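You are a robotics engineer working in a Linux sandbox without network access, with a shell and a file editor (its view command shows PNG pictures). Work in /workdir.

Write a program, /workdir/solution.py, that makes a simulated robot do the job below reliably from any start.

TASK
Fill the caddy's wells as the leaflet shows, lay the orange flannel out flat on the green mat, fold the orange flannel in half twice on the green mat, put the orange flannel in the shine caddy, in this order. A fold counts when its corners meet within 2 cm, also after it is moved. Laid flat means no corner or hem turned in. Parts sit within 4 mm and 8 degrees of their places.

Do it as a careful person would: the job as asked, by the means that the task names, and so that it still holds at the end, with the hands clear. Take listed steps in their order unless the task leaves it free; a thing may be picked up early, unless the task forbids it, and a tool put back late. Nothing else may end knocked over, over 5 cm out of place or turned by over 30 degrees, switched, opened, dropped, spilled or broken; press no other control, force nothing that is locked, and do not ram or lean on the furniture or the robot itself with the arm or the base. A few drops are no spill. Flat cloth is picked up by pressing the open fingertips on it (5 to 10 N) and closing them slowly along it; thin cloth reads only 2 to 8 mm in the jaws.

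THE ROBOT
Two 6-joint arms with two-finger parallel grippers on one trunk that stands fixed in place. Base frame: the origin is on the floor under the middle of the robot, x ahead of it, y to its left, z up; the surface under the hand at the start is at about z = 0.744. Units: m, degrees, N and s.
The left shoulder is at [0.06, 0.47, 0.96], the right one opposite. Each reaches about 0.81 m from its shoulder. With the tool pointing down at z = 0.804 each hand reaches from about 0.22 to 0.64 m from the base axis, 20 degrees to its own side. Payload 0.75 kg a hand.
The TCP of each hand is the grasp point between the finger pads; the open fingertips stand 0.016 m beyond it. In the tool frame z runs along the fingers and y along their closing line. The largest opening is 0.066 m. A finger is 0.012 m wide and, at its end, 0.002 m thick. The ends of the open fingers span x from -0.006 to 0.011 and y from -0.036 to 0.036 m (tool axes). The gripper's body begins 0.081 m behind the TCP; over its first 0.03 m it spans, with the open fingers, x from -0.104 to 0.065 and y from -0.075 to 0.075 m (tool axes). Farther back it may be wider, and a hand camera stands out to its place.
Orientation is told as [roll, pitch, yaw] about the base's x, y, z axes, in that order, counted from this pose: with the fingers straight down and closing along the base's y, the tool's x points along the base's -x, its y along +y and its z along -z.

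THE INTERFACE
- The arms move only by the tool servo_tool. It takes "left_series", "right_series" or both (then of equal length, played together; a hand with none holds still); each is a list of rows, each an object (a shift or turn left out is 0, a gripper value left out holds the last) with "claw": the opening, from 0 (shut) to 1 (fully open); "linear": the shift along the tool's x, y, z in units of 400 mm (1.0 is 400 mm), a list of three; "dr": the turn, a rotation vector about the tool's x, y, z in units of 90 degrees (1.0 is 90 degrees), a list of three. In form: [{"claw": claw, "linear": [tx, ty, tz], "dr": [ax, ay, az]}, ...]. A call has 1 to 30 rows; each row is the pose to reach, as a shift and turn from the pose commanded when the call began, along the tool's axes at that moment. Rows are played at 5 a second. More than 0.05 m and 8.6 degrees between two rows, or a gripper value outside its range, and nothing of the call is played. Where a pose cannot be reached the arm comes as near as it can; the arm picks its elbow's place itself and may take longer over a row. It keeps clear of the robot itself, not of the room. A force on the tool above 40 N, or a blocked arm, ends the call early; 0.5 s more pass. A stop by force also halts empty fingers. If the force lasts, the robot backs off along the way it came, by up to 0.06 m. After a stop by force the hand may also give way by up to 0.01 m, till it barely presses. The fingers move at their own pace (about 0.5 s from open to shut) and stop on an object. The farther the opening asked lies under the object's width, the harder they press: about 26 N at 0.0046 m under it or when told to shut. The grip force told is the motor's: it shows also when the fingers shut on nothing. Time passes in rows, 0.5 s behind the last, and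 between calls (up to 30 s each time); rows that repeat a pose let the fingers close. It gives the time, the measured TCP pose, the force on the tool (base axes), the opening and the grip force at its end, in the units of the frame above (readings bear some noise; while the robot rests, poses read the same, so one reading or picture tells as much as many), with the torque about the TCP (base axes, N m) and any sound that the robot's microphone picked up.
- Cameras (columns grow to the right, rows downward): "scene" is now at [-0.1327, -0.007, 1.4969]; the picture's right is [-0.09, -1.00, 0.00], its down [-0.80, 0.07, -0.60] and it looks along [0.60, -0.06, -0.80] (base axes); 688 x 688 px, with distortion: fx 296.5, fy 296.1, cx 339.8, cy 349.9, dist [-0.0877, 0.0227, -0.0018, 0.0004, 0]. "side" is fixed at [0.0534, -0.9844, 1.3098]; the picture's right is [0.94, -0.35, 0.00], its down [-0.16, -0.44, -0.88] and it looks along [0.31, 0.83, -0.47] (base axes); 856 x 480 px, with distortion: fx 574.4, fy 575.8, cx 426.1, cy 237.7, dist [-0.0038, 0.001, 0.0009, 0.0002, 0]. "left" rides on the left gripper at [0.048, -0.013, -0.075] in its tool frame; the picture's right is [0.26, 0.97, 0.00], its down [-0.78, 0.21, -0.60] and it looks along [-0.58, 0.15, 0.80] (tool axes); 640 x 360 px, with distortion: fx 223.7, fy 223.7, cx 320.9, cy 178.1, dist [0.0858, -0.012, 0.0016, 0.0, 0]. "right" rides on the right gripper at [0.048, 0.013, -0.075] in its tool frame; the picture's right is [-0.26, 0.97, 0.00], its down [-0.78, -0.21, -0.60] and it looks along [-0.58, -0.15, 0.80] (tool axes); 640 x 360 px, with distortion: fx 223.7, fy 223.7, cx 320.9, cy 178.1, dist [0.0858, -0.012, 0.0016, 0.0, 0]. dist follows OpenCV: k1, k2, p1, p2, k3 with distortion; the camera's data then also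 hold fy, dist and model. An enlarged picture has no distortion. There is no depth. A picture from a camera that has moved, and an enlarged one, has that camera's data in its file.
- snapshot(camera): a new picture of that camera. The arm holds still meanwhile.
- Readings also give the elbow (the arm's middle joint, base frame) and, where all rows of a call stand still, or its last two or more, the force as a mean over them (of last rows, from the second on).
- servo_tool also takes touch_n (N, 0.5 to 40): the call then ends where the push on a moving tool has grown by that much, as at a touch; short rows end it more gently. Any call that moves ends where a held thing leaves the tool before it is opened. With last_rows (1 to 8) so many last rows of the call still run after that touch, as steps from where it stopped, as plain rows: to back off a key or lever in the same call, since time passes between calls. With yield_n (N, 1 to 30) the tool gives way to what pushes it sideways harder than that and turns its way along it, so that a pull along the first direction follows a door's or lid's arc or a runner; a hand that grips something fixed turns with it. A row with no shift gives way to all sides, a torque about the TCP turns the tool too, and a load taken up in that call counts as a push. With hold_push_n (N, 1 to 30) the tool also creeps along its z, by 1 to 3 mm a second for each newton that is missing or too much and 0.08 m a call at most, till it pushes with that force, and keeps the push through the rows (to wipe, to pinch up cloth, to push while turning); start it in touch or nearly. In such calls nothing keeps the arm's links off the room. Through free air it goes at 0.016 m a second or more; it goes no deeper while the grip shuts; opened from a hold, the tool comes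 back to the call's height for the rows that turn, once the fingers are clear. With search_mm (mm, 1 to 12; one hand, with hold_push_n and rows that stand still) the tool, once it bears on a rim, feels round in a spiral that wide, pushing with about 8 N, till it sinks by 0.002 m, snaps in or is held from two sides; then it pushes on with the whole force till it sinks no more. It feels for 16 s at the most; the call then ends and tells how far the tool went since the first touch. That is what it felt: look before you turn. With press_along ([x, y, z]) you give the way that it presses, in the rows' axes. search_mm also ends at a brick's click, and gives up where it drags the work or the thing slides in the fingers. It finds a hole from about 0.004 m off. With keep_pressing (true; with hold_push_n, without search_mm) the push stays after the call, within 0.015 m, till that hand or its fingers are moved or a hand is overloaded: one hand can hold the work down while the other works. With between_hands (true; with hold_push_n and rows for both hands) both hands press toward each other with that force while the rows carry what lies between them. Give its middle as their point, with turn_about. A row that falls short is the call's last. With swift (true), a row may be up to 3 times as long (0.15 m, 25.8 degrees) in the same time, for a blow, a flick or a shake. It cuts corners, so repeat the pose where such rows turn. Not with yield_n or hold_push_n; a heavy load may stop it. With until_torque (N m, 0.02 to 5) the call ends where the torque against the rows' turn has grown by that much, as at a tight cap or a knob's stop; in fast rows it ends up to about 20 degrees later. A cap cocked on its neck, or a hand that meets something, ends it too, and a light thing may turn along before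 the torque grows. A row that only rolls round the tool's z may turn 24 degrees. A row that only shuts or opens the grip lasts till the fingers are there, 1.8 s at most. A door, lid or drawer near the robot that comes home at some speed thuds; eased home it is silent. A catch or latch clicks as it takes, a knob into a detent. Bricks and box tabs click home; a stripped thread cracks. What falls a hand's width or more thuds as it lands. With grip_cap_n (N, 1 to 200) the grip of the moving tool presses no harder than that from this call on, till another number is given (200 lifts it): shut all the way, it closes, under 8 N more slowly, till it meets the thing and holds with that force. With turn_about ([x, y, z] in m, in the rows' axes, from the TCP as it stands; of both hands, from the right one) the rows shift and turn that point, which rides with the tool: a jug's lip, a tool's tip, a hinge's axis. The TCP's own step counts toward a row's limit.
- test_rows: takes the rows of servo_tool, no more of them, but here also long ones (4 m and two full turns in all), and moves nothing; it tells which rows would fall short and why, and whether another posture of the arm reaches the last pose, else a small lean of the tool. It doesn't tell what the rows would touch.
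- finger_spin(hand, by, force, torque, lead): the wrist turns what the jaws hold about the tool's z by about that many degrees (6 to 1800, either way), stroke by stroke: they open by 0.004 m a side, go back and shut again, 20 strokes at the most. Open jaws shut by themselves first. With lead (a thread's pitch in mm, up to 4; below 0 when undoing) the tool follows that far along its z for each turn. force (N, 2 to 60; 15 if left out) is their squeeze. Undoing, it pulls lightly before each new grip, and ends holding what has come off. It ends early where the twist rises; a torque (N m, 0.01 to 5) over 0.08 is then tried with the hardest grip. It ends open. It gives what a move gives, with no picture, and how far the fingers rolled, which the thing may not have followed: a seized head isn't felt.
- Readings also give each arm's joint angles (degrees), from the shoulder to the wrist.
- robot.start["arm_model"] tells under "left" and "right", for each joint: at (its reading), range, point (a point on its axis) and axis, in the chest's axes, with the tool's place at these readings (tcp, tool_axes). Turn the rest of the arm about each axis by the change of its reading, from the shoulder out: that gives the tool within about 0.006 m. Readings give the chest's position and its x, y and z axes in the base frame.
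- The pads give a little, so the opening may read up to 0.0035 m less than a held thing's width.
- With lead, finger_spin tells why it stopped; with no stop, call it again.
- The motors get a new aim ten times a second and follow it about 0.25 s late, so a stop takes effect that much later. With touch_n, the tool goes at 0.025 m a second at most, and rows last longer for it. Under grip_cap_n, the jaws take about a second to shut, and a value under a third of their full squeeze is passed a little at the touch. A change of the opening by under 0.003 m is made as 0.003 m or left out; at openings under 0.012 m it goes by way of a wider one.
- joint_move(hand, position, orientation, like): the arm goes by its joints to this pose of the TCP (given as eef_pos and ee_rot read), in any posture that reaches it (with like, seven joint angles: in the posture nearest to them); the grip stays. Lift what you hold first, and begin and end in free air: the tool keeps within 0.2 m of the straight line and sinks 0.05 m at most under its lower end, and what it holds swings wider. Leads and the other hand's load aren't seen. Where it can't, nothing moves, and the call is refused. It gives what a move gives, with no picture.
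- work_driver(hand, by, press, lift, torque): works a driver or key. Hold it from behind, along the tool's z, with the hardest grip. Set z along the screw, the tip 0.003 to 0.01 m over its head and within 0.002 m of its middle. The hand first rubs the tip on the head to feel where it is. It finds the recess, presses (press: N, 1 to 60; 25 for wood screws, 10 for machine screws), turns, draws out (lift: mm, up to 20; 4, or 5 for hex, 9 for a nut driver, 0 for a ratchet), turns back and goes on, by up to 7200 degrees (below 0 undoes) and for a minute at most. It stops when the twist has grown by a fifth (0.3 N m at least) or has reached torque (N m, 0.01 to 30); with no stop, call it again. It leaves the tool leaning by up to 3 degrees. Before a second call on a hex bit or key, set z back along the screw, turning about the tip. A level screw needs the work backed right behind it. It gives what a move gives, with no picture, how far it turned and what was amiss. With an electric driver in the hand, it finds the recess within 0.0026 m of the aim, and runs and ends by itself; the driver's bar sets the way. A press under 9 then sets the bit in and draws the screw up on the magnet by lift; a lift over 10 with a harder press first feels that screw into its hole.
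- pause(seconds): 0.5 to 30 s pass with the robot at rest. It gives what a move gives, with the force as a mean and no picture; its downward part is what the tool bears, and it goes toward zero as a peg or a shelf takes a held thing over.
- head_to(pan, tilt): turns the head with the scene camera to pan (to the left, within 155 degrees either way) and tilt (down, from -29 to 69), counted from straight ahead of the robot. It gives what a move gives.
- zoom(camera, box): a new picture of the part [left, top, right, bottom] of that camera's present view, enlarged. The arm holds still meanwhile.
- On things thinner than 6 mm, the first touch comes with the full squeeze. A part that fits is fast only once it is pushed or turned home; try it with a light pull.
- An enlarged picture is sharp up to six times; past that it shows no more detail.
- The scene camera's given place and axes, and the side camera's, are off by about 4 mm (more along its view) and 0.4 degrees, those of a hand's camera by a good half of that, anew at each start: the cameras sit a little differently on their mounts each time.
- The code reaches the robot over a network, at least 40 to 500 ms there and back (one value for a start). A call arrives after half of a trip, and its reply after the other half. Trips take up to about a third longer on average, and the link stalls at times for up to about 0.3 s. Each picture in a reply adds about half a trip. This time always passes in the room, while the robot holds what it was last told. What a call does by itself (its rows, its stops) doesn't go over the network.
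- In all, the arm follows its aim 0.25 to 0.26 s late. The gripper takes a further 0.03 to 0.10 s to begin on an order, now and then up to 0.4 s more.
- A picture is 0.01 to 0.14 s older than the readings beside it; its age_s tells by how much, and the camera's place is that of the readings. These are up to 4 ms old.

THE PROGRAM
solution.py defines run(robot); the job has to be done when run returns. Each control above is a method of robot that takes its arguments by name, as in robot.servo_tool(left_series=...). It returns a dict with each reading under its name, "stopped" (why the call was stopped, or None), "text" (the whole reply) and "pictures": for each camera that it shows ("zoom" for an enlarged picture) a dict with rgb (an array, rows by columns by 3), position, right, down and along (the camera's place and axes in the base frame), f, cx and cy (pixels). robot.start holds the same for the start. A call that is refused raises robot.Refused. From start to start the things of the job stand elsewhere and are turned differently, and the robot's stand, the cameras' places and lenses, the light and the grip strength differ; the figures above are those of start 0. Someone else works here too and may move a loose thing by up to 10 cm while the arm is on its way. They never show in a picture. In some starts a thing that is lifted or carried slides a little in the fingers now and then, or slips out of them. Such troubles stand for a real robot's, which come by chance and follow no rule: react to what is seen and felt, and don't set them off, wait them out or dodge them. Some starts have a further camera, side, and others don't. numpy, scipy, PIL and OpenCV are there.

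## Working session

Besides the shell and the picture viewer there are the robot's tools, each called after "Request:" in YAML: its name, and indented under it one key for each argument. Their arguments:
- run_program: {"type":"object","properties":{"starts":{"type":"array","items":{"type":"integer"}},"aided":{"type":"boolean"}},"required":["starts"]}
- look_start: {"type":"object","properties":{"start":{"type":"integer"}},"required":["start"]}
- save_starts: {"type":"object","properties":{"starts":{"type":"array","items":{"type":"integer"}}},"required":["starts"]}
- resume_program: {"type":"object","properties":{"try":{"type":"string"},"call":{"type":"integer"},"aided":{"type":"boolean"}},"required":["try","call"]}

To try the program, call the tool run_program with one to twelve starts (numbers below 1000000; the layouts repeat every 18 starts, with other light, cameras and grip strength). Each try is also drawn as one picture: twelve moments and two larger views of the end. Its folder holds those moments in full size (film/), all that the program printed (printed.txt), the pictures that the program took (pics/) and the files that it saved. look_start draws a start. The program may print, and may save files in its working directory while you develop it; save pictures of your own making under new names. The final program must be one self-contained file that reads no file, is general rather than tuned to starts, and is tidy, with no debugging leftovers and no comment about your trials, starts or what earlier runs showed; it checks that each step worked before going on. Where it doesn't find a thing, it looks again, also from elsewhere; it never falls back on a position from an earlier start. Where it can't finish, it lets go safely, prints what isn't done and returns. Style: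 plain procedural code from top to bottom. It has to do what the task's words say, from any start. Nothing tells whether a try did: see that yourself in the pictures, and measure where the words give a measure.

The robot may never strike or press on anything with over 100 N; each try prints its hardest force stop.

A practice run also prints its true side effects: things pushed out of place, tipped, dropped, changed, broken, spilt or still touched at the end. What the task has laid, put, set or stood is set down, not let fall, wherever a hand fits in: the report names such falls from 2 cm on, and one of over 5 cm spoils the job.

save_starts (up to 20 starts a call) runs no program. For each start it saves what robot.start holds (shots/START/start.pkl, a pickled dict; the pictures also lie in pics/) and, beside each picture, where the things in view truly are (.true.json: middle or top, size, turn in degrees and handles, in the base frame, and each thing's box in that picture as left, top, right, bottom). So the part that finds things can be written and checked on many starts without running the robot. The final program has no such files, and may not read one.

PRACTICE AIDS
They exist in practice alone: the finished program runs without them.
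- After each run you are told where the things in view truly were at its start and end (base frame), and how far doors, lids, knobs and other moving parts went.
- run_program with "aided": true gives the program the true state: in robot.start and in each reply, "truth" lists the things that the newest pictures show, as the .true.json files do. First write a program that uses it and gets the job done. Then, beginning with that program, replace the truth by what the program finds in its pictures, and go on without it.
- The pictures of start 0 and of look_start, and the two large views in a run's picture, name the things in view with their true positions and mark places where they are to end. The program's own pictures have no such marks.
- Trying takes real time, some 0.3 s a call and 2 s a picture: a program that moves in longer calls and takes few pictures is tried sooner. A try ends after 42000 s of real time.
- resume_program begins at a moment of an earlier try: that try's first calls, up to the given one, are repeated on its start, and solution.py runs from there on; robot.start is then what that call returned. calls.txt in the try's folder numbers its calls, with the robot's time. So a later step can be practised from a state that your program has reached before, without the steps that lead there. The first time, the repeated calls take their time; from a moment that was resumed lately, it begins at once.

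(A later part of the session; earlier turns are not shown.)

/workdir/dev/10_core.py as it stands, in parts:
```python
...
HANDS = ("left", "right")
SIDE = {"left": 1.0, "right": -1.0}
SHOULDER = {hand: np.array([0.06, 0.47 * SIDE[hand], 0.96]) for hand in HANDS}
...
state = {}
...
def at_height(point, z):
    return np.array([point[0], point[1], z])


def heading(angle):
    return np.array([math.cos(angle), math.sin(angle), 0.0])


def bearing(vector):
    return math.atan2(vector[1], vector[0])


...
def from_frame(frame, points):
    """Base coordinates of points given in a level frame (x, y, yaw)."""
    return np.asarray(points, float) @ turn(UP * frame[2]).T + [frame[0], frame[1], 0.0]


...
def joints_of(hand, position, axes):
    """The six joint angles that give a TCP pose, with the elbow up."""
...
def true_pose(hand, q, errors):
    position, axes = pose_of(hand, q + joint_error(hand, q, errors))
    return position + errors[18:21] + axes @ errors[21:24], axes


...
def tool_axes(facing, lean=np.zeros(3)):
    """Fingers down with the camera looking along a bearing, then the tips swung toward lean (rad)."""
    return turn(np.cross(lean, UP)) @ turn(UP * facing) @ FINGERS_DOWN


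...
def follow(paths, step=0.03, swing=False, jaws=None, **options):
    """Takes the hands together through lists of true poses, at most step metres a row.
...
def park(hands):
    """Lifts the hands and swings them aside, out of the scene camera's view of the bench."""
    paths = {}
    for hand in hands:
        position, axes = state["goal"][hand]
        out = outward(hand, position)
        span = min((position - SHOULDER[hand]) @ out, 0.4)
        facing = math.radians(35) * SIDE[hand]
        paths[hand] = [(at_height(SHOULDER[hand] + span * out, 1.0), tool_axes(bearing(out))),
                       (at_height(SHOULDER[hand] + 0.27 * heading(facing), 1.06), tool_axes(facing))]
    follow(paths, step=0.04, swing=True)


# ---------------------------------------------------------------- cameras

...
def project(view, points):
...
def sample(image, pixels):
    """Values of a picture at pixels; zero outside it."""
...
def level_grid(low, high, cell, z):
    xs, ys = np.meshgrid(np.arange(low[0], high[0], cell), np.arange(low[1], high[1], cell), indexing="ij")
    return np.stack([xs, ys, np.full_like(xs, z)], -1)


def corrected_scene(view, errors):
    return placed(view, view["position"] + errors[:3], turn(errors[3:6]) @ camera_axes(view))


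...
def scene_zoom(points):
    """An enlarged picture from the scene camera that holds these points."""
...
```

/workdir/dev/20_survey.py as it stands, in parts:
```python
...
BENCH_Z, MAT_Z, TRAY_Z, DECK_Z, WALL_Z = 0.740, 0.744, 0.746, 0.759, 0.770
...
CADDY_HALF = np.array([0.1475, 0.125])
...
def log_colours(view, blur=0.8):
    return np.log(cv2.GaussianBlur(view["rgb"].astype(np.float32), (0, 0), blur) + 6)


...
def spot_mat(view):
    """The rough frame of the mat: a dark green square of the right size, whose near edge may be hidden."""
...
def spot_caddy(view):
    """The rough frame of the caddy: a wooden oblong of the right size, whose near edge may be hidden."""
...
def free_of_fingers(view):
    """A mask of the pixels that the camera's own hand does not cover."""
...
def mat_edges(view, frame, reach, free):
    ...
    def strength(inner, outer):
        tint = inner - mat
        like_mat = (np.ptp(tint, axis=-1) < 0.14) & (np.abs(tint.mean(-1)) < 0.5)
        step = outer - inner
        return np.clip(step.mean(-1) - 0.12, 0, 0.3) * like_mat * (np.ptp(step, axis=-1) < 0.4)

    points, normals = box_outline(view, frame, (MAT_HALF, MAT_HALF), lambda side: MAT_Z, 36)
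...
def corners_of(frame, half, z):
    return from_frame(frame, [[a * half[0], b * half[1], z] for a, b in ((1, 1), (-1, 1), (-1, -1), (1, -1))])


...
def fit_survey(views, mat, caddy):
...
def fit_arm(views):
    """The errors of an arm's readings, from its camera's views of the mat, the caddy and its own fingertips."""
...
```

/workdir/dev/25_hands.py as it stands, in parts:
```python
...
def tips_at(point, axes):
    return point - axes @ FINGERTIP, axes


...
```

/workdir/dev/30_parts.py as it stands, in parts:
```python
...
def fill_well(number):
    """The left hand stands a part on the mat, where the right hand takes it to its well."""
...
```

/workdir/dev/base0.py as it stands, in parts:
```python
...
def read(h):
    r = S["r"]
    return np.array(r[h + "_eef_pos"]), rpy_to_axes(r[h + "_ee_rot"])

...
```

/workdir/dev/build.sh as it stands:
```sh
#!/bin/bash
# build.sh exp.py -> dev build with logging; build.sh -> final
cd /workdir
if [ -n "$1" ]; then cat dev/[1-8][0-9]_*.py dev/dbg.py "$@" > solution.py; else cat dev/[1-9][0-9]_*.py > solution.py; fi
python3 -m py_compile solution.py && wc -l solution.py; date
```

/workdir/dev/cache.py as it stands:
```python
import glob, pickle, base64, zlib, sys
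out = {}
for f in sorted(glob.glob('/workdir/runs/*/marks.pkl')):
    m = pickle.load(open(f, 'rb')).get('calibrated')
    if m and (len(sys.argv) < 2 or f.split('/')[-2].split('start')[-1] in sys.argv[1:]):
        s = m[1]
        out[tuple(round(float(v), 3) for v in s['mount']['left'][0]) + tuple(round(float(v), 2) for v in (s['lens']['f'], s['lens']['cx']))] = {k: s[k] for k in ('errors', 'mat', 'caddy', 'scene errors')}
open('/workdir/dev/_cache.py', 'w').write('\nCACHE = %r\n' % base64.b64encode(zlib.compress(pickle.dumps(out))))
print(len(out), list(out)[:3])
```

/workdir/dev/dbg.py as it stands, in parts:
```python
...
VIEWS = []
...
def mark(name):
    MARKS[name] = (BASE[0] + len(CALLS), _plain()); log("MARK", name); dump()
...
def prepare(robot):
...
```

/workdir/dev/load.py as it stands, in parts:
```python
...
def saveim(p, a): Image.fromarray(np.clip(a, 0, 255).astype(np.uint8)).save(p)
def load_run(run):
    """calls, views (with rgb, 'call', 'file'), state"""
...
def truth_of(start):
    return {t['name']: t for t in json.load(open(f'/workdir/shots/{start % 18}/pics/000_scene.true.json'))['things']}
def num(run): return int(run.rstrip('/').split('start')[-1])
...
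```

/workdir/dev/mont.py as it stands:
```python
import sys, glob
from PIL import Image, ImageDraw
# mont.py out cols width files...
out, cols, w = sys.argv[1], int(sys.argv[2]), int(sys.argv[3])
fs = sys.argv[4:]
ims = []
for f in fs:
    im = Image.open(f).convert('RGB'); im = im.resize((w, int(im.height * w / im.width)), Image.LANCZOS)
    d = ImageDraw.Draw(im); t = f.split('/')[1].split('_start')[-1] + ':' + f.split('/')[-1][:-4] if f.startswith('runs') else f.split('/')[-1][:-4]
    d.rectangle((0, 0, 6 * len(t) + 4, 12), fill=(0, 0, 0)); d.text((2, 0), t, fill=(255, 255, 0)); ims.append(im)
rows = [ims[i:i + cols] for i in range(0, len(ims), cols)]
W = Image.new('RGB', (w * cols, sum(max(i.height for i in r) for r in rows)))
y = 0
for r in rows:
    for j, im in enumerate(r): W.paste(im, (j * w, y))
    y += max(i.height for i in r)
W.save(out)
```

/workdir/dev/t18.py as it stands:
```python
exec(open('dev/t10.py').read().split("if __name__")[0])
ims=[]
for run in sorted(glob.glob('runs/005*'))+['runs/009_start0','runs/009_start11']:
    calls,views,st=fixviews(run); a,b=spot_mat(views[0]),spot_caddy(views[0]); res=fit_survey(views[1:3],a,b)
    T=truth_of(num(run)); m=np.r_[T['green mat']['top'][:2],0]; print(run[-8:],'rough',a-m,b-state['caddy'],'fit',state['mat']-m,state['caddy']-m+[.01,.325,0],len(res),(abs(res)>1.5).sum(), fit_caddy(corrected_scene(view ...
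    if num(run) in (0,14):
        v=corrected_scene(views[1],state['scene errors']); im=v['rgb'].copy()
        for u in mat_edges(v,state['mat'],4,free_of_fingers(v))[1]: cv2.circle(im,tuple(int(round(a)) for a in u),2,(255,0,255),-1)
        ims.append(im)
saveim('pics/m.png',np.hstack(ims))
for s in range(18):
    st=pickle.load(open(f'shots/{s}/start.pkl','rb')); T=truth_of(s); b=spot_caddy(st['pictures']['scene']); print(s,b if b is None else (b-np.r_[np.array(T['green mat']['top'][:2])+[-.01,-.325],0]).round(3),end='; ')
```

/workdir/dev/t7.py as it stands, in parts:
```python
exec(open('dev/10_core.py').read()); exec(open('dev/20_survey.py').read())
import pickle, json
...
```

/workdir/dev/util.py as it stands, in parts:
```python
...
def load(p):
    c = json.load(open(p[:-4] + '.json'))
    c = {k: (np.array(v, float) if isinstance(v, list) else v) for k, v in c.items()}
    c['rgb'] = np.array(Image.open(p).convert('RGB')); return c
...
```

View /workdir/pics/m.png

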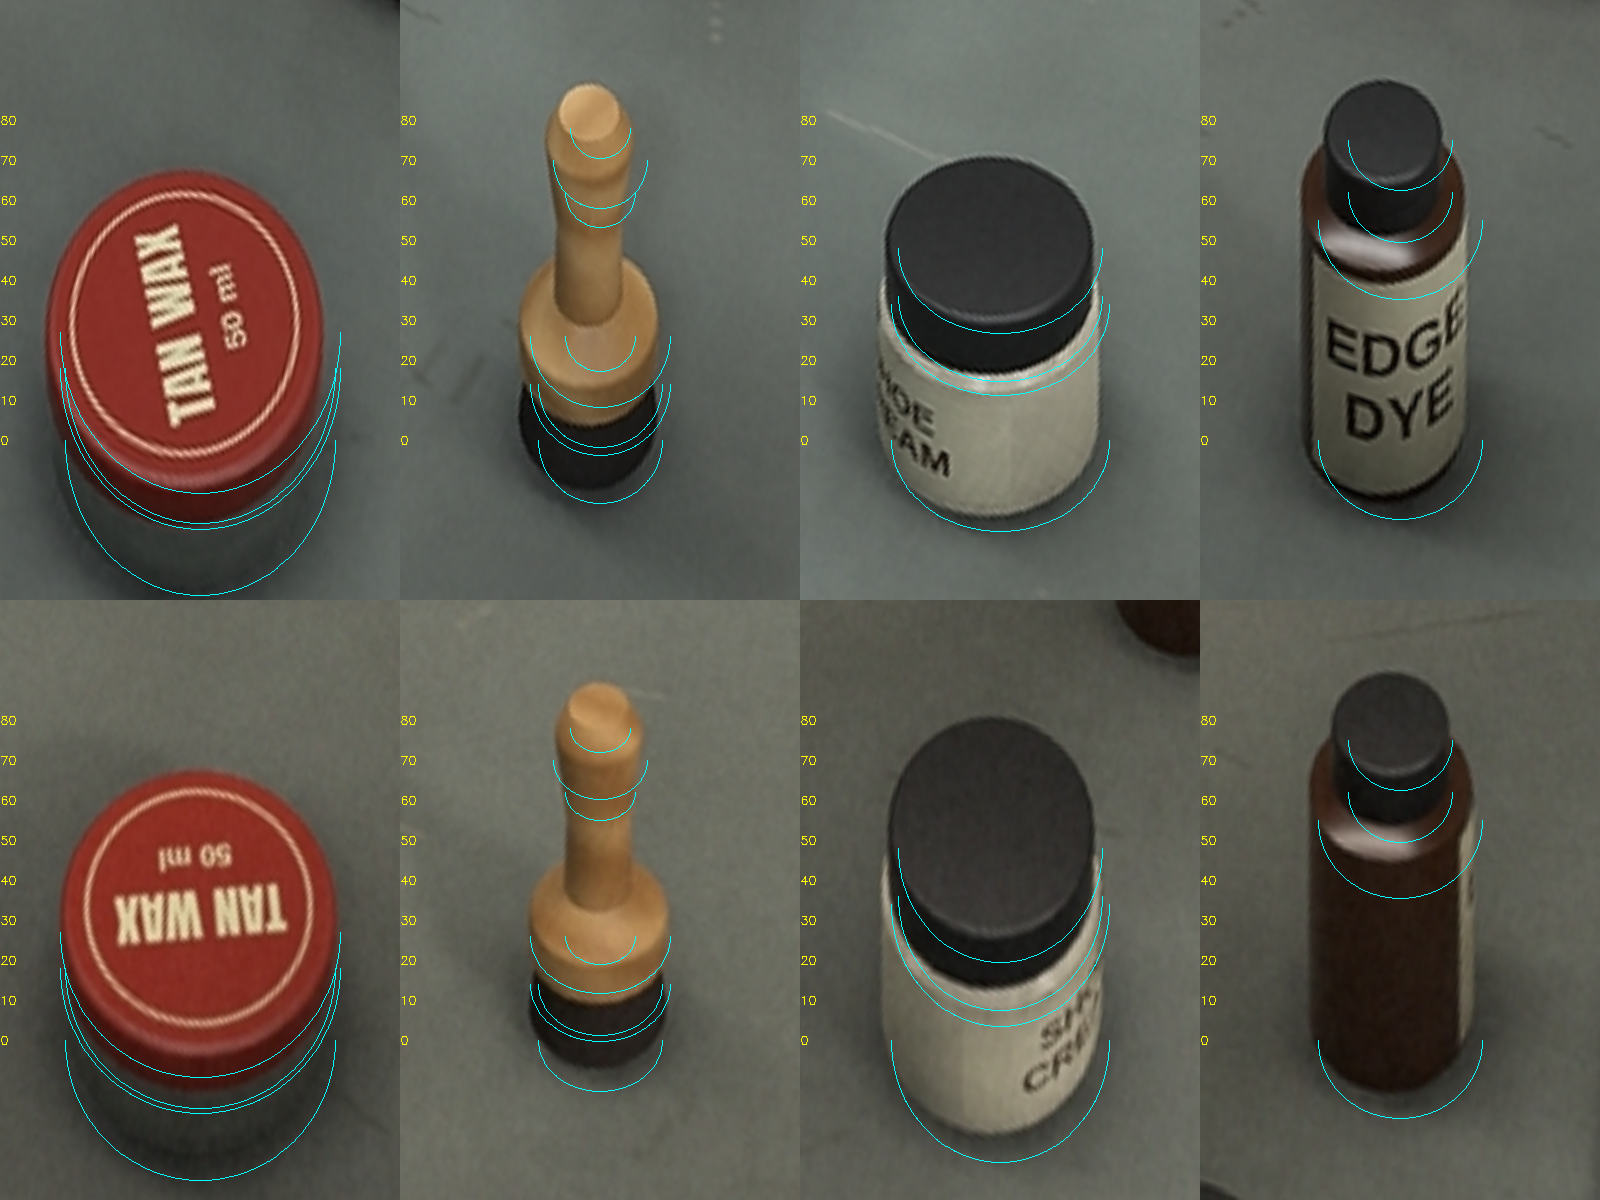

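```bash
cd /workdir && sed -i 's/calls,views,st=fixviews(run); a,b/calls,views,st=load_run(run); a,b/' dev/t18.py && python3 dev/t18.py | tail -3
```

```text
9_start0 rough [-0.009  -0.0015  0.    ] [ 0.0016 -0.0018 -0.0012] fit [0.011  0.0005 0.0023] [-0.0036 -0.0002  0.0012] 306 5 [-0.      0.0003  0.0001]
_start11 rough [-0.011  -0.0015  0.    ] [ 0.0042 -0.0072  0.0022] fit [-0.0045  0.0026 -0.0011] [-0.0052  0.0022 -0.0022] 308 2 [-0.      0.0004  0.0002]
0 [-0.002 -0.002  0.   ]; 1 [ 0.012 -0.011 -0.035]; 2 [0.002 0.007 0.   ]; 3 [0.002 0.002 0.   ]; 4 [-0.003  0.004  0.   ]; 5 [-0.007  0.002  0.   ]; 6 [ 0.011 -0.009  0.   ]; 7 [ 0.008 -0.005 -0.035]; 8 [ 0.005 -0.009  0.   ]; 9 [ 0.011 -0.007 -0.035]; 10 [-0.006  0.007  0.   ]; 11 [-0.001 -0.005  0.   ]; 12 [ 0.01  -0.007  0.   ]; 13 [0.008 0.005 0.   ]; 14 [ 0.006 -0.004  0.   ]; 15 [ 0.005 -0.011  0.   ]; 16 [-0.006  0.004  0.   ]; 17 [0.012 0.004 0.   ]; 
```

View /workdir/pics/m.png

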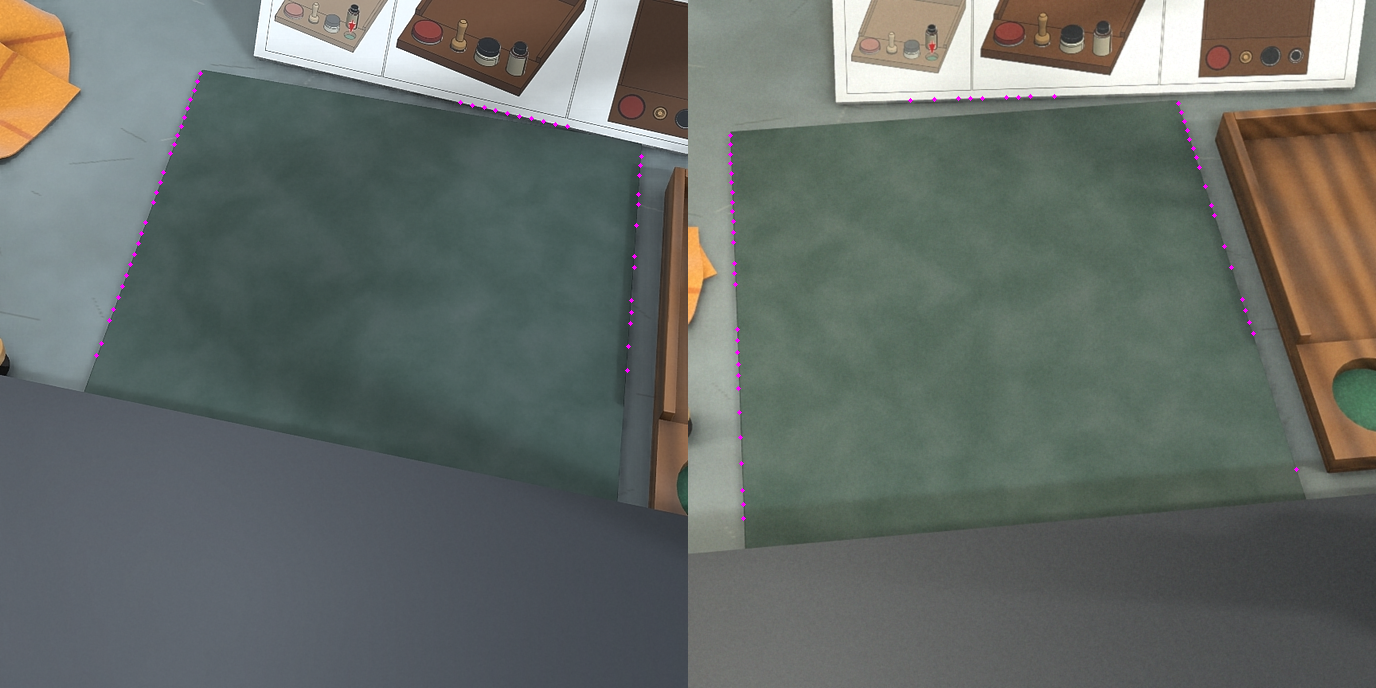

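```bash
cd /workdir && python3 - <<'EOF'
p='dev/20_survey.py'; s=open(p).read()
s=s.replace('''        step = outer - inner
        return np.clip(step.mean(-1) - 0.12, 0, 0.3) * like_mat * (np.ptp(step, axis=-1) < 0.4)''','''        step = outer - inner
        like_bench = (np.ptp(step, axis=-1) < 0.4) & ((outer - mat).mean(-1) < 0.85)
        return np.clip(step.mean(-1) - 0.1, 0, 0.3) * like_mat * like_bench''')
open(p,'w').write(s)
EOF
cat > dev/t18.py <<'EOF'
exec(open('dev/t10.py').read().split("if __name__")[0])
ims=[]
for run in sorted(glob.glob('runs/00[5-9]*')):
    try: calls,views,st=load_run(run)
    except Exception as e: continue
    if len(views)<12 or not any(v.get('hand') and 'dist' in v for v in views[:6]) : continue
    a,b=spot_mat(views[0]),spot_caddy(views[0]); res=fit_survey(views[1:3],a,b)
    T=truth_of(num(run)); m=np.r_[T['green mat']['top'][:2],0]
    v=corrected_scene(views[1],state['scene errors']); P,U,N=mat_edges(v,state['mat'],4,free_of_fingers(v))
    print(run[5:],'mat',state['mat']-m,'rel',state['caddy']-state['mat']+[.01,.325,0],len(res),(abs(res)>1.5).sum(),'far',(P[:,0]>.179).sum(),'near',(P[:,0]<-.179).sum(),'l',(P[:,1]>.179).sum(),'r',(P[:,1]<-.179).sum())
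    if num(run) in (0,14) and len(ims)<2:
        im=v['rgb'].copy()
        for u in U: cv2.circle(im,tuple(int(round(a)) for a in u),2,(255,0,255),-1)
        ims.append(im)
saveim('pics/m.png',np.hstack(ims))
EOF
python3 dev/t18.py
```

```text
005_start10 mat [ 0.0042  0.0034 -0.0009] rel [-0.0005 -0.0007 -0.0002] 347 1 far 21 near 36 l 21 r 14
005_start14 mat [-0.0075  0.0016  0.0026] rel [ 0.0017 -0.     -0.0002] 241 1 far 21 near 0 l 24 r 12
005_start18 mat [-0.002   0.0034  0.0021] rel [ 0.0017 -0.0006 -0.0005] 346 0 far 30 near 0 l 28 r 23
005_start23 mat [-0.0024 -0.0044 -0.0042] rel [-0.0016 -0.0003 -0.0001] 304 5 far 33 near 22 l 30 r 15
005_start34 mat [-0.0043 -0.0009  0.0015] rel [ 0.0001 -0.0002 -0.0019] 306 0 far 35 near 17 l 29 r 15
005_start4 mat [0.0006 0.0036 0.0012] rel [-0.0003 -0.0006 -0.0013] 351 0 far 15 near 22 l 24 r 22
006_start16 mat [ 0.0028  0.0012 -0.0061] rel [-0.0025 -0.0003 -0.0014] 302 0 far 34 near 17 l 30 r 18
006_start3 mat [0.0032 0.0044 0.0014] rel [ 0.     -0.0006 -0.001 ] 377 1 far 27 near 25 l 29 r 20
006_start5 mat [ 0.0005 -0.0001 -0.0021] rel [-0.001  -0.0003 -0.0002] 326 7 far 34 near 35 l 32 r 19
006_start7 mat [-0.0032  0.0052 -0.0009] rel [-0.0007 -0.0007 -0.0003] 353 0 far 23 near 34 l 19 r 22
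008_start1 mat [-0.0006  0.0021  0.0034] rel [ 0.0016 -0.0006 -0.0006] 328 7 far 27 near 5 l 30 r 25
008_start12 mat [-0.0025  0.0043  0.0047] rel [ 0.0031 -0.0005  0.0003] 315 0 far 30 near 0 l 29 r 23
008_start14 mat [-0.0076  0.0014  0.0018] rel [0.0017 0.     0.0008] 232 1 far 21 near 0 l 26 r 12
008_start9 mat [-0.0037  0.0006  0.0012] rel [ 0.     -0.0003 -0.001 ] 298 5 far 29 near 20 l 24 r 20
009_start0 mat [0.0111 0.0005 0.0023] rel [-0.0147 -0.0007 -0.0012] 315 3 far 8 near 0 l 29 r 22
009_start11 mat [-0.0045  0.0028 -0.0012] rel [-0.0007 -0.0005 -0.001 ] 306 2 far 34 near 25 l 33 r 21
```

```bash
cd /workdir && cat > dev/t19.py <<'EOF'
exec(open('dev/load.py').read())
for run in ('runs/009_start0','runs/005_start14','runs/006_start7'):
    calls,views,st=load_run(run); a,b=spot_mat(views[0]),spot_caddy(views[0]); fit_survey(views[1:3],a,b)
    v=corrected_scene(views[1],state['scene errors']); m=state['caddy']+[.01,.325,0]; C=log_colours(v)
    mat=np.median(sample(C,project(v,from_frame(m,level_grid((-0.14,-0.14),(0.15,0.15),0.01,MAT_Z).reshape(-1,3)))),0); print(run,mat)
    for y in (.15,.05,-.05,-.15):
        print(y,' '.join(str(np.round(c-mat,2)) for c in sample(C,project(v,from_frame(m,[[x,y,MAT_Z] for x in (.172,.177,.183,.188,.2)])))))
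    for x in (.1,-.1):
        print('right',' '.join(str(np.round(c-mat,2)) for c in sample(C,project(v,from_frame(m,[[x,-y,MAT_Z] for y in (.172,.177,.184,.188)])))))
EOF
python3 dev/t19.py
```

```text
runs/009_start0 [4.5859 4.7552 4.6394]
0.15 [-0.13 -0.13 -0.15] [-0.09 -0.12 -0.11] [0.39 0.27 0.33] [0.34 0.22 0.26] [0.36 0.25 0.3 ]
0.05 [-0.05 -0.06 -0.06] [-0.03 -0.06 -0.05] [0.38 0.25 0.31] [0.34 0.22 0.28] [0.74 0.57 0.66]
-0.05 [-0.19 -0.2  -0.19] [-0.12 -0.15 -0.13] [0.16 0.06 0.11] [ 0.01 -0.1  -0.03] [0.83 0.67 0.75]
-0.15 [-0.03 -0.06 -0.06] [ 0.02 -0.06 -0.03] [ 0.11 -0.02  0.04] [0.66 0.5  0.57] [0.96 0.8  0.89]
right [-0.24 -0.24 -0.24] [-0.38 -0.37 -0.35] [0.1  0.   0.08] [0.14 0.03 0.09]
right [-0.06 -0.06 -0.04] [-0.06 -0.06 -0.06] [0.12 0.01 0.09] [0.14 0.04 0.12]
runs/005_start14 [4.3489 4.5511 4.524 ]
0.15 [0.04 0.06 0.05] [0.06 0.06 0.07] [0.58 0.49 0.55] [0.51 0.41 0.46] [0.56 0.47 0.52]
0.05 [-0.04 -0.02 -0.04] [-0.02 -0.04 -0.03] [0.4  0.3  0.35] [0.29 0.2  0.25] [1.04 0.87 0.92]
-0.05 [-0.11 -0.12 -0.13] [-0.11 -0.14 -0.13] [-0.09 -0.2  -0.14] [0.69 0.52 0.56] [0.89 0.72 0.76]
-0.15 [-0.01 -0.02 -0.01] [-0.07 -0.12 -0.09] [1.06 0.9  0.95] [0.9  0.74 0.79] [1.09 0.93 0.98]
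right [-0.09 -0.09 -0.09] [-0.3  -0.29 -0.3 ] [ 0.05 -0.06 -0.  ] [0.12 0.   0.06]
right [-0.01  0.02  0.02] [0.01 0.02 0.03] [ 0.09 -0.01  0.06] [ 0.1  -0.    0.06]
runs/006_start7 [4.3568 4.4935 4.312 ]
0.15 [-0.24 -0.23 -0.23] [-0.24 -0.23 -0.24] [0.31 0.21 0.27] [0.28 0.18 0.22] [0.3  0.19 0.24]
0.05 [-0.25 -0.25 -0.26] [-0.3  -0.31 -0.31] [ 0.08 -0.03  0.03] [-0.05 -0.16 -0.1 ] [0.76 0.6  0.65]
-0.05 [-0.14 -0.16 -0.16] [-0.17 -0.19 -0.18] [-0.05 -0.15 -0.1 ] [ 0.11 -0.06 -0.02] [0.75 0.57 0.63]
-0.15 [-0.03 -0.06 -0.05] [-0.03 -0.07 -0.06] [0.61 0.44 0.49] [1.06 0.89 0.95] [1.09 0.92 0.98]
right [-0.23 -0.22 -0.23] [-0.44 -0.46 -0.47] [-0.05 -0.16 -0.11] [-0.02 -0.13 -0.07]
right [-0.04 -0.04 -0.03] [-0.02 -0.03 -0.02] [-0.09 -0.21 -0.15] [-0.04 -0.16 -0.09]
```

```bash
cd /workdir && python3 - <<'EOF'
p='dev/20_survey.py'; s=open(p).read()
s=s.replace('''like_mat = (np.ptp(tint, axis=-1) < 0.14) & (np.abs(tint.mean(-1)) < 0.5)''','''like_mat = (np.ptp(tint, axis=-1) < 0.14) & (tint[..., 0] - tint[..., 1] < 0.075) & (np.abs(tint.mean(-1)) < 0.5)''')
s=s.replace("((outer - mat).mean(-1) < 0.85)","((outer - mat).mean(-1) < 0.95)")
open(p,'w').write(s)
EOF
python3 dev/t18.py; cat > dev/t20.py <<'EOF'
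exec(open('dev/t10.py').read().split("if __name__")[0])
for run in sys.argv[1:]:
    calls,views,st=load_run(run); state.update(st); a,b=spot_mat(views[0]),spot_caddy(views[0]); fit_survey(views[1:3],a,b)
    for h in HANDS:
        hv=[v for v in views if v.get('hand')==h and 'dist' in v][:8]; e,m=fit_arm(hv)
        q=joints_of(h,*tips_at(np.array([.38,0,.75]),tool_axes(-.7*SIDE[h])))
        print(run[5:],h,len(m),np.median(abs(m)).round(2),(abs(m)>1.5).sum(),'moved',(true_pose(h,q,e)[0]-true_pose(h,q,st['errors'][h])[0])*1000)
EOF
python3 dev/t20.py runs/009_start0 runs/009_start11 runs/008_start14 runs/008_start1 runs/006_start7
```

```text
005_start10 mat [ 0.0046  0.0038 -0.001 ] rel [-0.0006 -0.0007 -0.0001] 350 0 far 22 near 36 l 22 r 17
005_start14 mat [-0.0076  0.0018  0.0017] rel [ 0.0017 -0.0001  0.0008] 244 0 far 22 near 0 l 28 r 14
005_start18 mat [-0.0022  0.0034  0.0021] rel [ 0.0018 -0.0006 -0.0006] 336 0 far 30 near 0 l 28 r 21
005_start23 mat [-0.003  -0.0042 -0.0041] rel [-0.0016 -0.0003 -0.0001] 310 1 far 34 near 21 l 31 r 16
005_start34 mat [-0.0043 -0.0009  0.0015] rel [ 0.0001 -0.0002 -0.0019] 306 0 far 35 near 17 l 29 r 15
005_start4 mat [0.0007 0.0037 0.0011] rel [-0.0003 -0.0006 -0.0014] 343 0 far 13 near 21 l 23 r 22
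006_start16 mat [ 0.0027  0.0013 -0.0062] rel [-0.0025 -0.0003 -0.0013] 313 0 far 34 near 17 l 26 r 18
006_start3 mat [0.0034 0.0043 0.0014] rel [-0.     -0.0005 -0.0009] 371 0 far 27 near 25 l 28 r 20
006_start5 mat [ 0.0002  0.     -0.0021] rel [-0.001  -0.0003 -0.0001] 326 4 far 34 near 35 l 32 r 17
006_start7 mat [-0.0032  0.0052 -0.0009] rel [-0.0007 -0.0008 -0.0006] 353 0 far 22 near 34 l 18 r 22
008_start1 mat [-0.0005  0.002   0.0033] rel [ 0.0017 -0.0006 -0.0005] 327 5 far 30 near 6 l 30 r 23
008_start12 mat [-0.0025  0.0043  0.0046] rel [ 0.0031 -0.0005  0.0005] 313 0 far 30 near 0 l 29 r 24
008_start14 mat [-0.0075  0.0018  0.0021] rel [ 0.0016 -0.0001  0.0004] 232 0 far 22 near 0 l 28 r 12
008_start9 mat [-0.0041  0.0005  0.0015] rel [ 0.0001 -0.0002 -0.0012] 298 1 far 27 near 18 l 24 r 18
009_start0 mat [-0.0052  0.0003  0.0018] rel [ 0.0017 -0.0007 -0.0006] 317 0 far 32 near 0 l 23 r 23
009_start11 mat [-0.0046  0.0027 -0.0012] rel [-0.0007 -0.0005 -0.0011] 309 0 far 33 near 25 l 33 r 20
009_start0 left 946 0.25 17 moved [-15.8049  -6.155    0.4535]
009_start0 right 822 0.25 29 moved [-15.4528  -0.721    2.9925]
009_start11 left 1047 0.29 15 moved [-0.0507  0.2216 -0.0961]
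009_start11 right 764 0.23 20 moved [-0.042   0.2073  0.0595]
008_start14 left 871 0.25 12 moved [-1.3656 -0.0619 -0.215 ]
008_start14 right 628 0.18 13 moved [-1.5114 -0.6241 -0.5857]
008_start1 left 1045 0.22 8 moved [-0.7726 -0.7406  0.0815]
008_start1 right 840 0.2 28 moved [-0.9572 -0.6231  0.1515]
006_start7 left 841 0.29 10 moved [ 0.6738 -0.4664  0.142 ]
006_start7 right 614 0.24 6 moved [ 0.7774 -0.4083  0.2531]
```

```bash
cd /workdir && python3 - <<'EOF'
p='dev/10_core.py'; s=open(p).read()
old=s[s.index("        paths[hand] = [(at_height(SHOULDER[hand] + span * out, 1.0)"):s.index("# ---------------------------------------------------------------- cameras")]
new='''        rest = at_height(SHOULDER[hand] + 0.27 * heading(facing), 1.06)
        if np.linalg.norm(position - rest) > 0.08:
            paths[hand] = [(at_height(SHOULDER[hand] + span * out, 1.0), tool_axes(bearing(out))),
                           (rest, tool_axes(facing))]
    if paths:
        follow(paths, step=0.04, swing=True)


'''
s=s.replace(old,new); open(p,'w').write(s)
EOF
python3 dev/cache.py 1 3 5 7 9 11 12 14 16; cat > dev/e17.py <<'EOF'

@guarded
def run(robot):
    prepare(robot)
    for number in range(4):
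        fill_well(number); mark("well%d" % number)
    park(HANDS)
    scene_zoom(corners_of(state["caddy"], CADDY_HALF + 0.02, DECK_Z)); VIEWS[-1][1]["tag"] = "look end"
    mark("filled")
EOF
dev/build.sh dev/_cache.py dev/e17.py
```

```text
9 [(0.047, -0.012, -0.076, 305.5, 339.8), (0.048, -0.013, -0.076, 317.0, 339.8), (0.047, -0.013, -0.076, 351.3, 339.8)]
1701 solution.py
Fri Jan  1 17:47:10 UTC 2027
```

Request:
run_program:
  starts: [1,14,7]
  aided: true

```text
start 1: the program ran to its end; ended at 62 s after 56 calls; force stops 0; side effects: none; picture: runs/024_start1/film.png
truly, at the start (base frame, m): wax tin middle [0.344, 0.299, 0.753], turned -88.0 degrees; dauber middle [0.312, 0.089, 0.779], turned -42.0 degrees; cream jar middle [0.4, 0.086, 0.764], turned -93.0 degrees; edge dye bottle middle [0.374, 0.156, 0.777], turned -101.0 degrees; orange flannel middle [0.636, 0.19, 0.753], its own corners [[0.668, 0.173, 0.741], [0.637, 0.086, 0.741], [0.622, 0.079, 0.749], [0.544, 0.26, 0.741]], 37% lying open; green mat top [0.495, -0.135, 0.744], turned -90.0 degrees; caddy top [0.525, -0.46, 0.746], turned -90.0 degrees; shine caddy middle [0.485, -0.46, 0.756], turned -90.0 degrees; leaflet middle [0.767, -0.334, 0.873], turned -96.0 degrees
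truly, at the end (base frame, m): wax tin middle [0.344, 0.299, 0.753], turned -88.0 degrees; dauber middle [0.312, 0.089, 0.779], turned -42.0 degrees; cream jar middle [0.4, 0.086, 0.764], turned -93.0 degrees; edge dye bottle middle [0.374, 0.156, 0.777], turned -101.0 degrees; orange flannel middle [0.636, 0.19, 0.753], its own corners [[0.668, 0.173, 0.741], [0.637, 0.086, 0.741], [0.622, 0.079, 0.749], [0.544, 0.26, 0.741]], 37% lying open; green mat top [0.495, -0.135, 0.744], turned -90.0 degrees; caddy top [0.525, -0.46, 0.746], turned -90.0 degrees; steel shank middle [0.43, 0.473, 0.76], turned 0.0 degrees; rubber top piece middle [0.394, 0.535, 0.762], turned 0.0 degrees; heel dowel middle [0.523, 0.475, 0.769], turned 0.0 degrees; cork filler middle [0.497, 0.536, 0.76], turned 0.0 degrees; heel dowel middle [0.568, 0.475, 0.769], turned 0.0 degrees; dark heel lift middle [0.394, 0.623, 0.761], turned 0.0 degrees; toe plate middle [0.591, 0.535, 0.761], turned 0.0 degrees; parts board middle [0.495, 0.615, 0.756], turned -90.0 degrees; dark heel lift middle [0.494, 0.623, 0.761], turned 0.0 degrees
Traceback (most recent call last):
  File "solution.py", line 1646, in run
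    f(robot)
    ~^^^^^^^
  File "solution.py", line 1698, in run
    fill_well(number); mark("well%d" % number)
    ~~~~~~~~~^^^^^^^^
  File "solution.py", line 1181, in fill_well
    raise Trouble(f"the {part['name']} is not in its well")
<run_path>.Trouble: the wax tin is not in its well

start 14: the program ran to its end; ended at 47 s after 52 calls; force stops 0; side effects: none; picture: runs/024_start14/film.png
truly, at the start (base frame, m): wax tin middle [0.238, 0.553, 0.753], turned 164.0 degrees; dauber middle [0.225, 0.315, 0.779], turned -136.0 degrees; cream jar middle [0.325, 0.525, 0.764], turned -42.0 degrees; edge dye bottle middle [0.285, 0.388, 0.777], turned -92.0 degrees; orange flannel middle [0.476, 0.44, 0.755], its own corners [[0.515, 0.427, 0.741], [0.477, 0.344, 0.741], [0.482, 0.336, 0.743], [0.403, 0.479, 0.742]], 37% lying open; green mat top [0.345, 0.065, 0.744], turned -90.0 degrees; caddy top [0.375, -0.26, 0.746], turned -90.0 degrees; shine caddy middle [0.335, -0.26, 0.756], turned -90.0 degrees; leaflet middle [0.627, -0.01, 0.873], turned -94.0 degrees; heel dowel middle [0.372, 0.675, 0.769], turned 0.0 degrees; heel dowel middle [0.417, 0.675, 0.769], turned 0.0 degrees; steel shank middle [0.28, 0.673, 0.76], turned 0.0 degrees; cork filler middle [0.347, 0.736, 0.76], turned 0.0 degrees
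truly, at the end (base frame, m): wax tin middle [0.238, 0.553, 0.753], turned 164.0 degrees; dauber middle [0.225, 0.315, 0.779], turned -136.0 degrees; cream jar middle [0.325, 0.525, 0.764], turned -42.0 degrees; edge dye bottle middle [0.285, 0.388, 0.777], turned -92.0 degrees; orange flannel middle [0.476, 0.44, 0.755], its own corners [[0.515, 0.427, 0.741], [0.477, 0.344, 0.741], [0.482, 0.336, 0.743], [0.403, 0.479, 0.742]], 37% lying open; green mat top [0.345, 0.065, 0.744], turned -90.0 degrees; caddy top [0.375, -0.26, 0.746], turned -90.0 degrees; toe half middle [0.378, -0.698, 0.761], turned 0.0 degrees; steel shank middle [0.28, 0.673, 0.76], turned 0.0 degrees; heel dowel middle [0.372, 0.675, 0.769], turned 0.0 degrees; heel dowel middle [0.417, 0.675, 0.769], turned 0.0 degrees; rubber top piece middle [0.244, 0.735, 0.762], turned 0.0 degrees; toe half middle [0.378, -0.782, 0.761], turned 0.0 degrees; cork filler middle [0.347, 0.736, 0.76], turned 0.0 degrees; toe plate middle [0.441, 0.735, 0.761], turned 0.0 degrees; dark heel lift middle [0.244, 0.823, 0.761], turned 0.0 degrees
line 1646, in run
    f(robot)
    ~^^^^^^^
  File "solution.py", line 1698, in run
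    fill_well(number); mark("well%d" % number)
    ~~~~~~~~~^^^^^^^^
  File "solution.py", line 1158, in fill_well
    find_caddy(range(number, 4))
    ~~~~~~~~~~^^^^^^^^^^^^^^^^^^
  File "solution.py", line 698, in find_caddy
    raise Trouble("the caddy was not found")
<run_path>.Trouble: the caddy was not found

start 7: the program ran to its end; ended at 61 s after 56 calls; force stops 0; side effects: none; picture: runs/024_start7/film.png
truly, at the start (base frame, m): wax tin middle [0.327, 0.327, 0.753], turned 171.0 degrees; dauber middle [0.307, 0.157, 0.779], turned -72.0 degrees; cream jar middle [0.402, 0.125, 0.764], turned -127.0 degrees; edge dye bottle middle [0.305, 0.067, 0.777], turned -38.0 degrees; orange flannel middle [0.548, 0.2, 0.755], its own corners [[0.584, 0.195, 0.741], [0.605, 0.104, 0.741], [0.622, 0.14, 0.743], [0.471, 0.199, 0.741]], 32% lying open; green mat top [0.445, -0.135, 0.744], turned -90.0 degrees; caddy top [0.475, -0.46, 0.746], turned -90.0 degrees; shine caddy middle [0.435, -0.46, 0.756], turned -90.0 degrees; leaflet middle [0.724, -0.276, 0.873], turned -93.0 degrees
truly, at the end (base frame, m): wax tin middle [0.327, 0.327, 0.753], turned 171.0 degrees; dauber middle [0.307, 0.157, 0.779], turned -72.0 degrees; cream jar middle [0.402, 0.125, 0.764], turned -127.0 degrees; edge dye bottle middle [0.305, 0.067, 0.777], turned -38.0 degrees; orange flannel middle [0.548, 0.2, 0.755], its own corners [[0.584, 0.195, 0.741], [0.605, 0.104, 0.741], [0.622, 0.14, 0.743], [0.471, 0.199, 0.741]], 32% lying open; green mat top [0.445, -0.135, 0.744], turned -90.0 degrees; caddy top [0.475, -0.46, 0.746], turned -90.0 degrees; steel shank middle [0.38, 0.473, 0.76], turned 0.0 degrees; heel dowel middle [0.473,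 0.475, 0.769], turned 0.0 degrees; rubber top piece middle [0.344, 0.535, 0.762], turned 0.0 degrees; heel dowel middle [0.518, 0.475, 0.769], turned 0.0 degrees; cork filler middle [0.447, 0.536, 0.76], turned 0.0 degrees; toe plate middle [0.541, 0.535, 0.761], turned 0.0 degrees; dark heel lift middle [0.344, 0.623, 0.761], turned 0.0 degrees; parts board middle [0.445, 0.615, 0.756], turned -90.0 degrees; dark heel lift middle [0.444, 0.623, 0.761], turned 0.0 degrees
Traceback (most recent call last):
  File "solution.py", line 1646, in run
    f(robot)
    ~^^^^^^^
  File "solution.py", line 1698, in run
    fill_well(number); mark("well%d" % number)
    ~~~~~~~~~^^^^^^^^
  File "solution.py", line 1181, in fill_well
    raise Trouble(f"the {part['name']} is not in its well")
<run_path>.Trouble: the wax tin is not in its well
```

```bash
cd /workdir && for s in 1 14; do head -8 runs/024_start$s/log.txt | cut -c1-200; done; python3 dev/mont.py pics/m.png 3 600 $(for s in 1 14 7; do ls runs/024_start$s/pics/0[0-9][0-9]_left.png | sed -n 2p; done) $(for s in 1 14 7; do ls runs/024_start$s/pics/0[0-9][0-9]_scene.png | tail -1; done)
```

```text
3 t7 cached calibration
7 t7 SEEN wax tin [0.344 0.301 0.74 ] [0.344, 0.299, 0.753] [ 0.4862 -0.458   0.0024]
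10 t12 CLOSE left None 0.6834187582710789 (np.int64(14), np.int64(14), np.float64(0.08773987544315484))
16 t16 SEEN wax tin [0.344 0.301 0.74 ] [0.344, 0.299, 0.753] [ 0.4861 -0.458   0.0022]
19 t21 CLOSE left None 0.7137313651957986 (np.int64(14), np.int64(14), np.float64(0.08773987544315484))
25 t26 SEEN wax tin [0.344 0.301 0.74 ] [0.344, 0.299, 0.753] [ 0.486  -0.4579  0.0025]
28 t31 CLOSE left None 0.7084998164266325 (np.int64(14), np.int64(14), np.float64(0.08773987544315484))
34 t36 SEEN wax tin [0.344 0.301 0.74 ] [0.344, 0.299, 0.753] [ 0.486  -0.4578  0.0025]
3 t8 cached calibration
7 t8 SEEN wax tin [0.23  0.553 0.74 ] [0.238, 0.553, 0.753] [ 0.5538 -0.608   0.0023]
10 t12 CLOSE left [0.2366 0.5562 0.74  ] 0.6227072103340202 (np.int64(16), np.int64(16), np.float64(0.18783527560180635))
12 t14 CLOSE left [0.2368 0.556  0.74  ] 0.7519447532418793 (np.int64(27), np.int64(27), np.float64(0.1663556069268986))
19 t20 gripped left [0.2303 0.5552 0.814 ] miss [-7.2 -3.6 41. ] [-0.3  0.8  0.1] F [-0.7, 1.1, 0.9] w 0.0 25.9
28 t26 SEEN wax tin [0.23  0.553 0.74 ] [0.238, 0.553, 0.753] [ 0.554  -0.6082  0.0021]
31 t32 CLOSE left None 0.5030402371699128 (np.int64(27), np.int64(27), np.float64(0.1663556069268986))
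41 t36 SEEN wax tin [0.23  0.553 0.74 ] [0.238, 0.553, 0.753] [ 0.554  -0.6082  0.0018]
```

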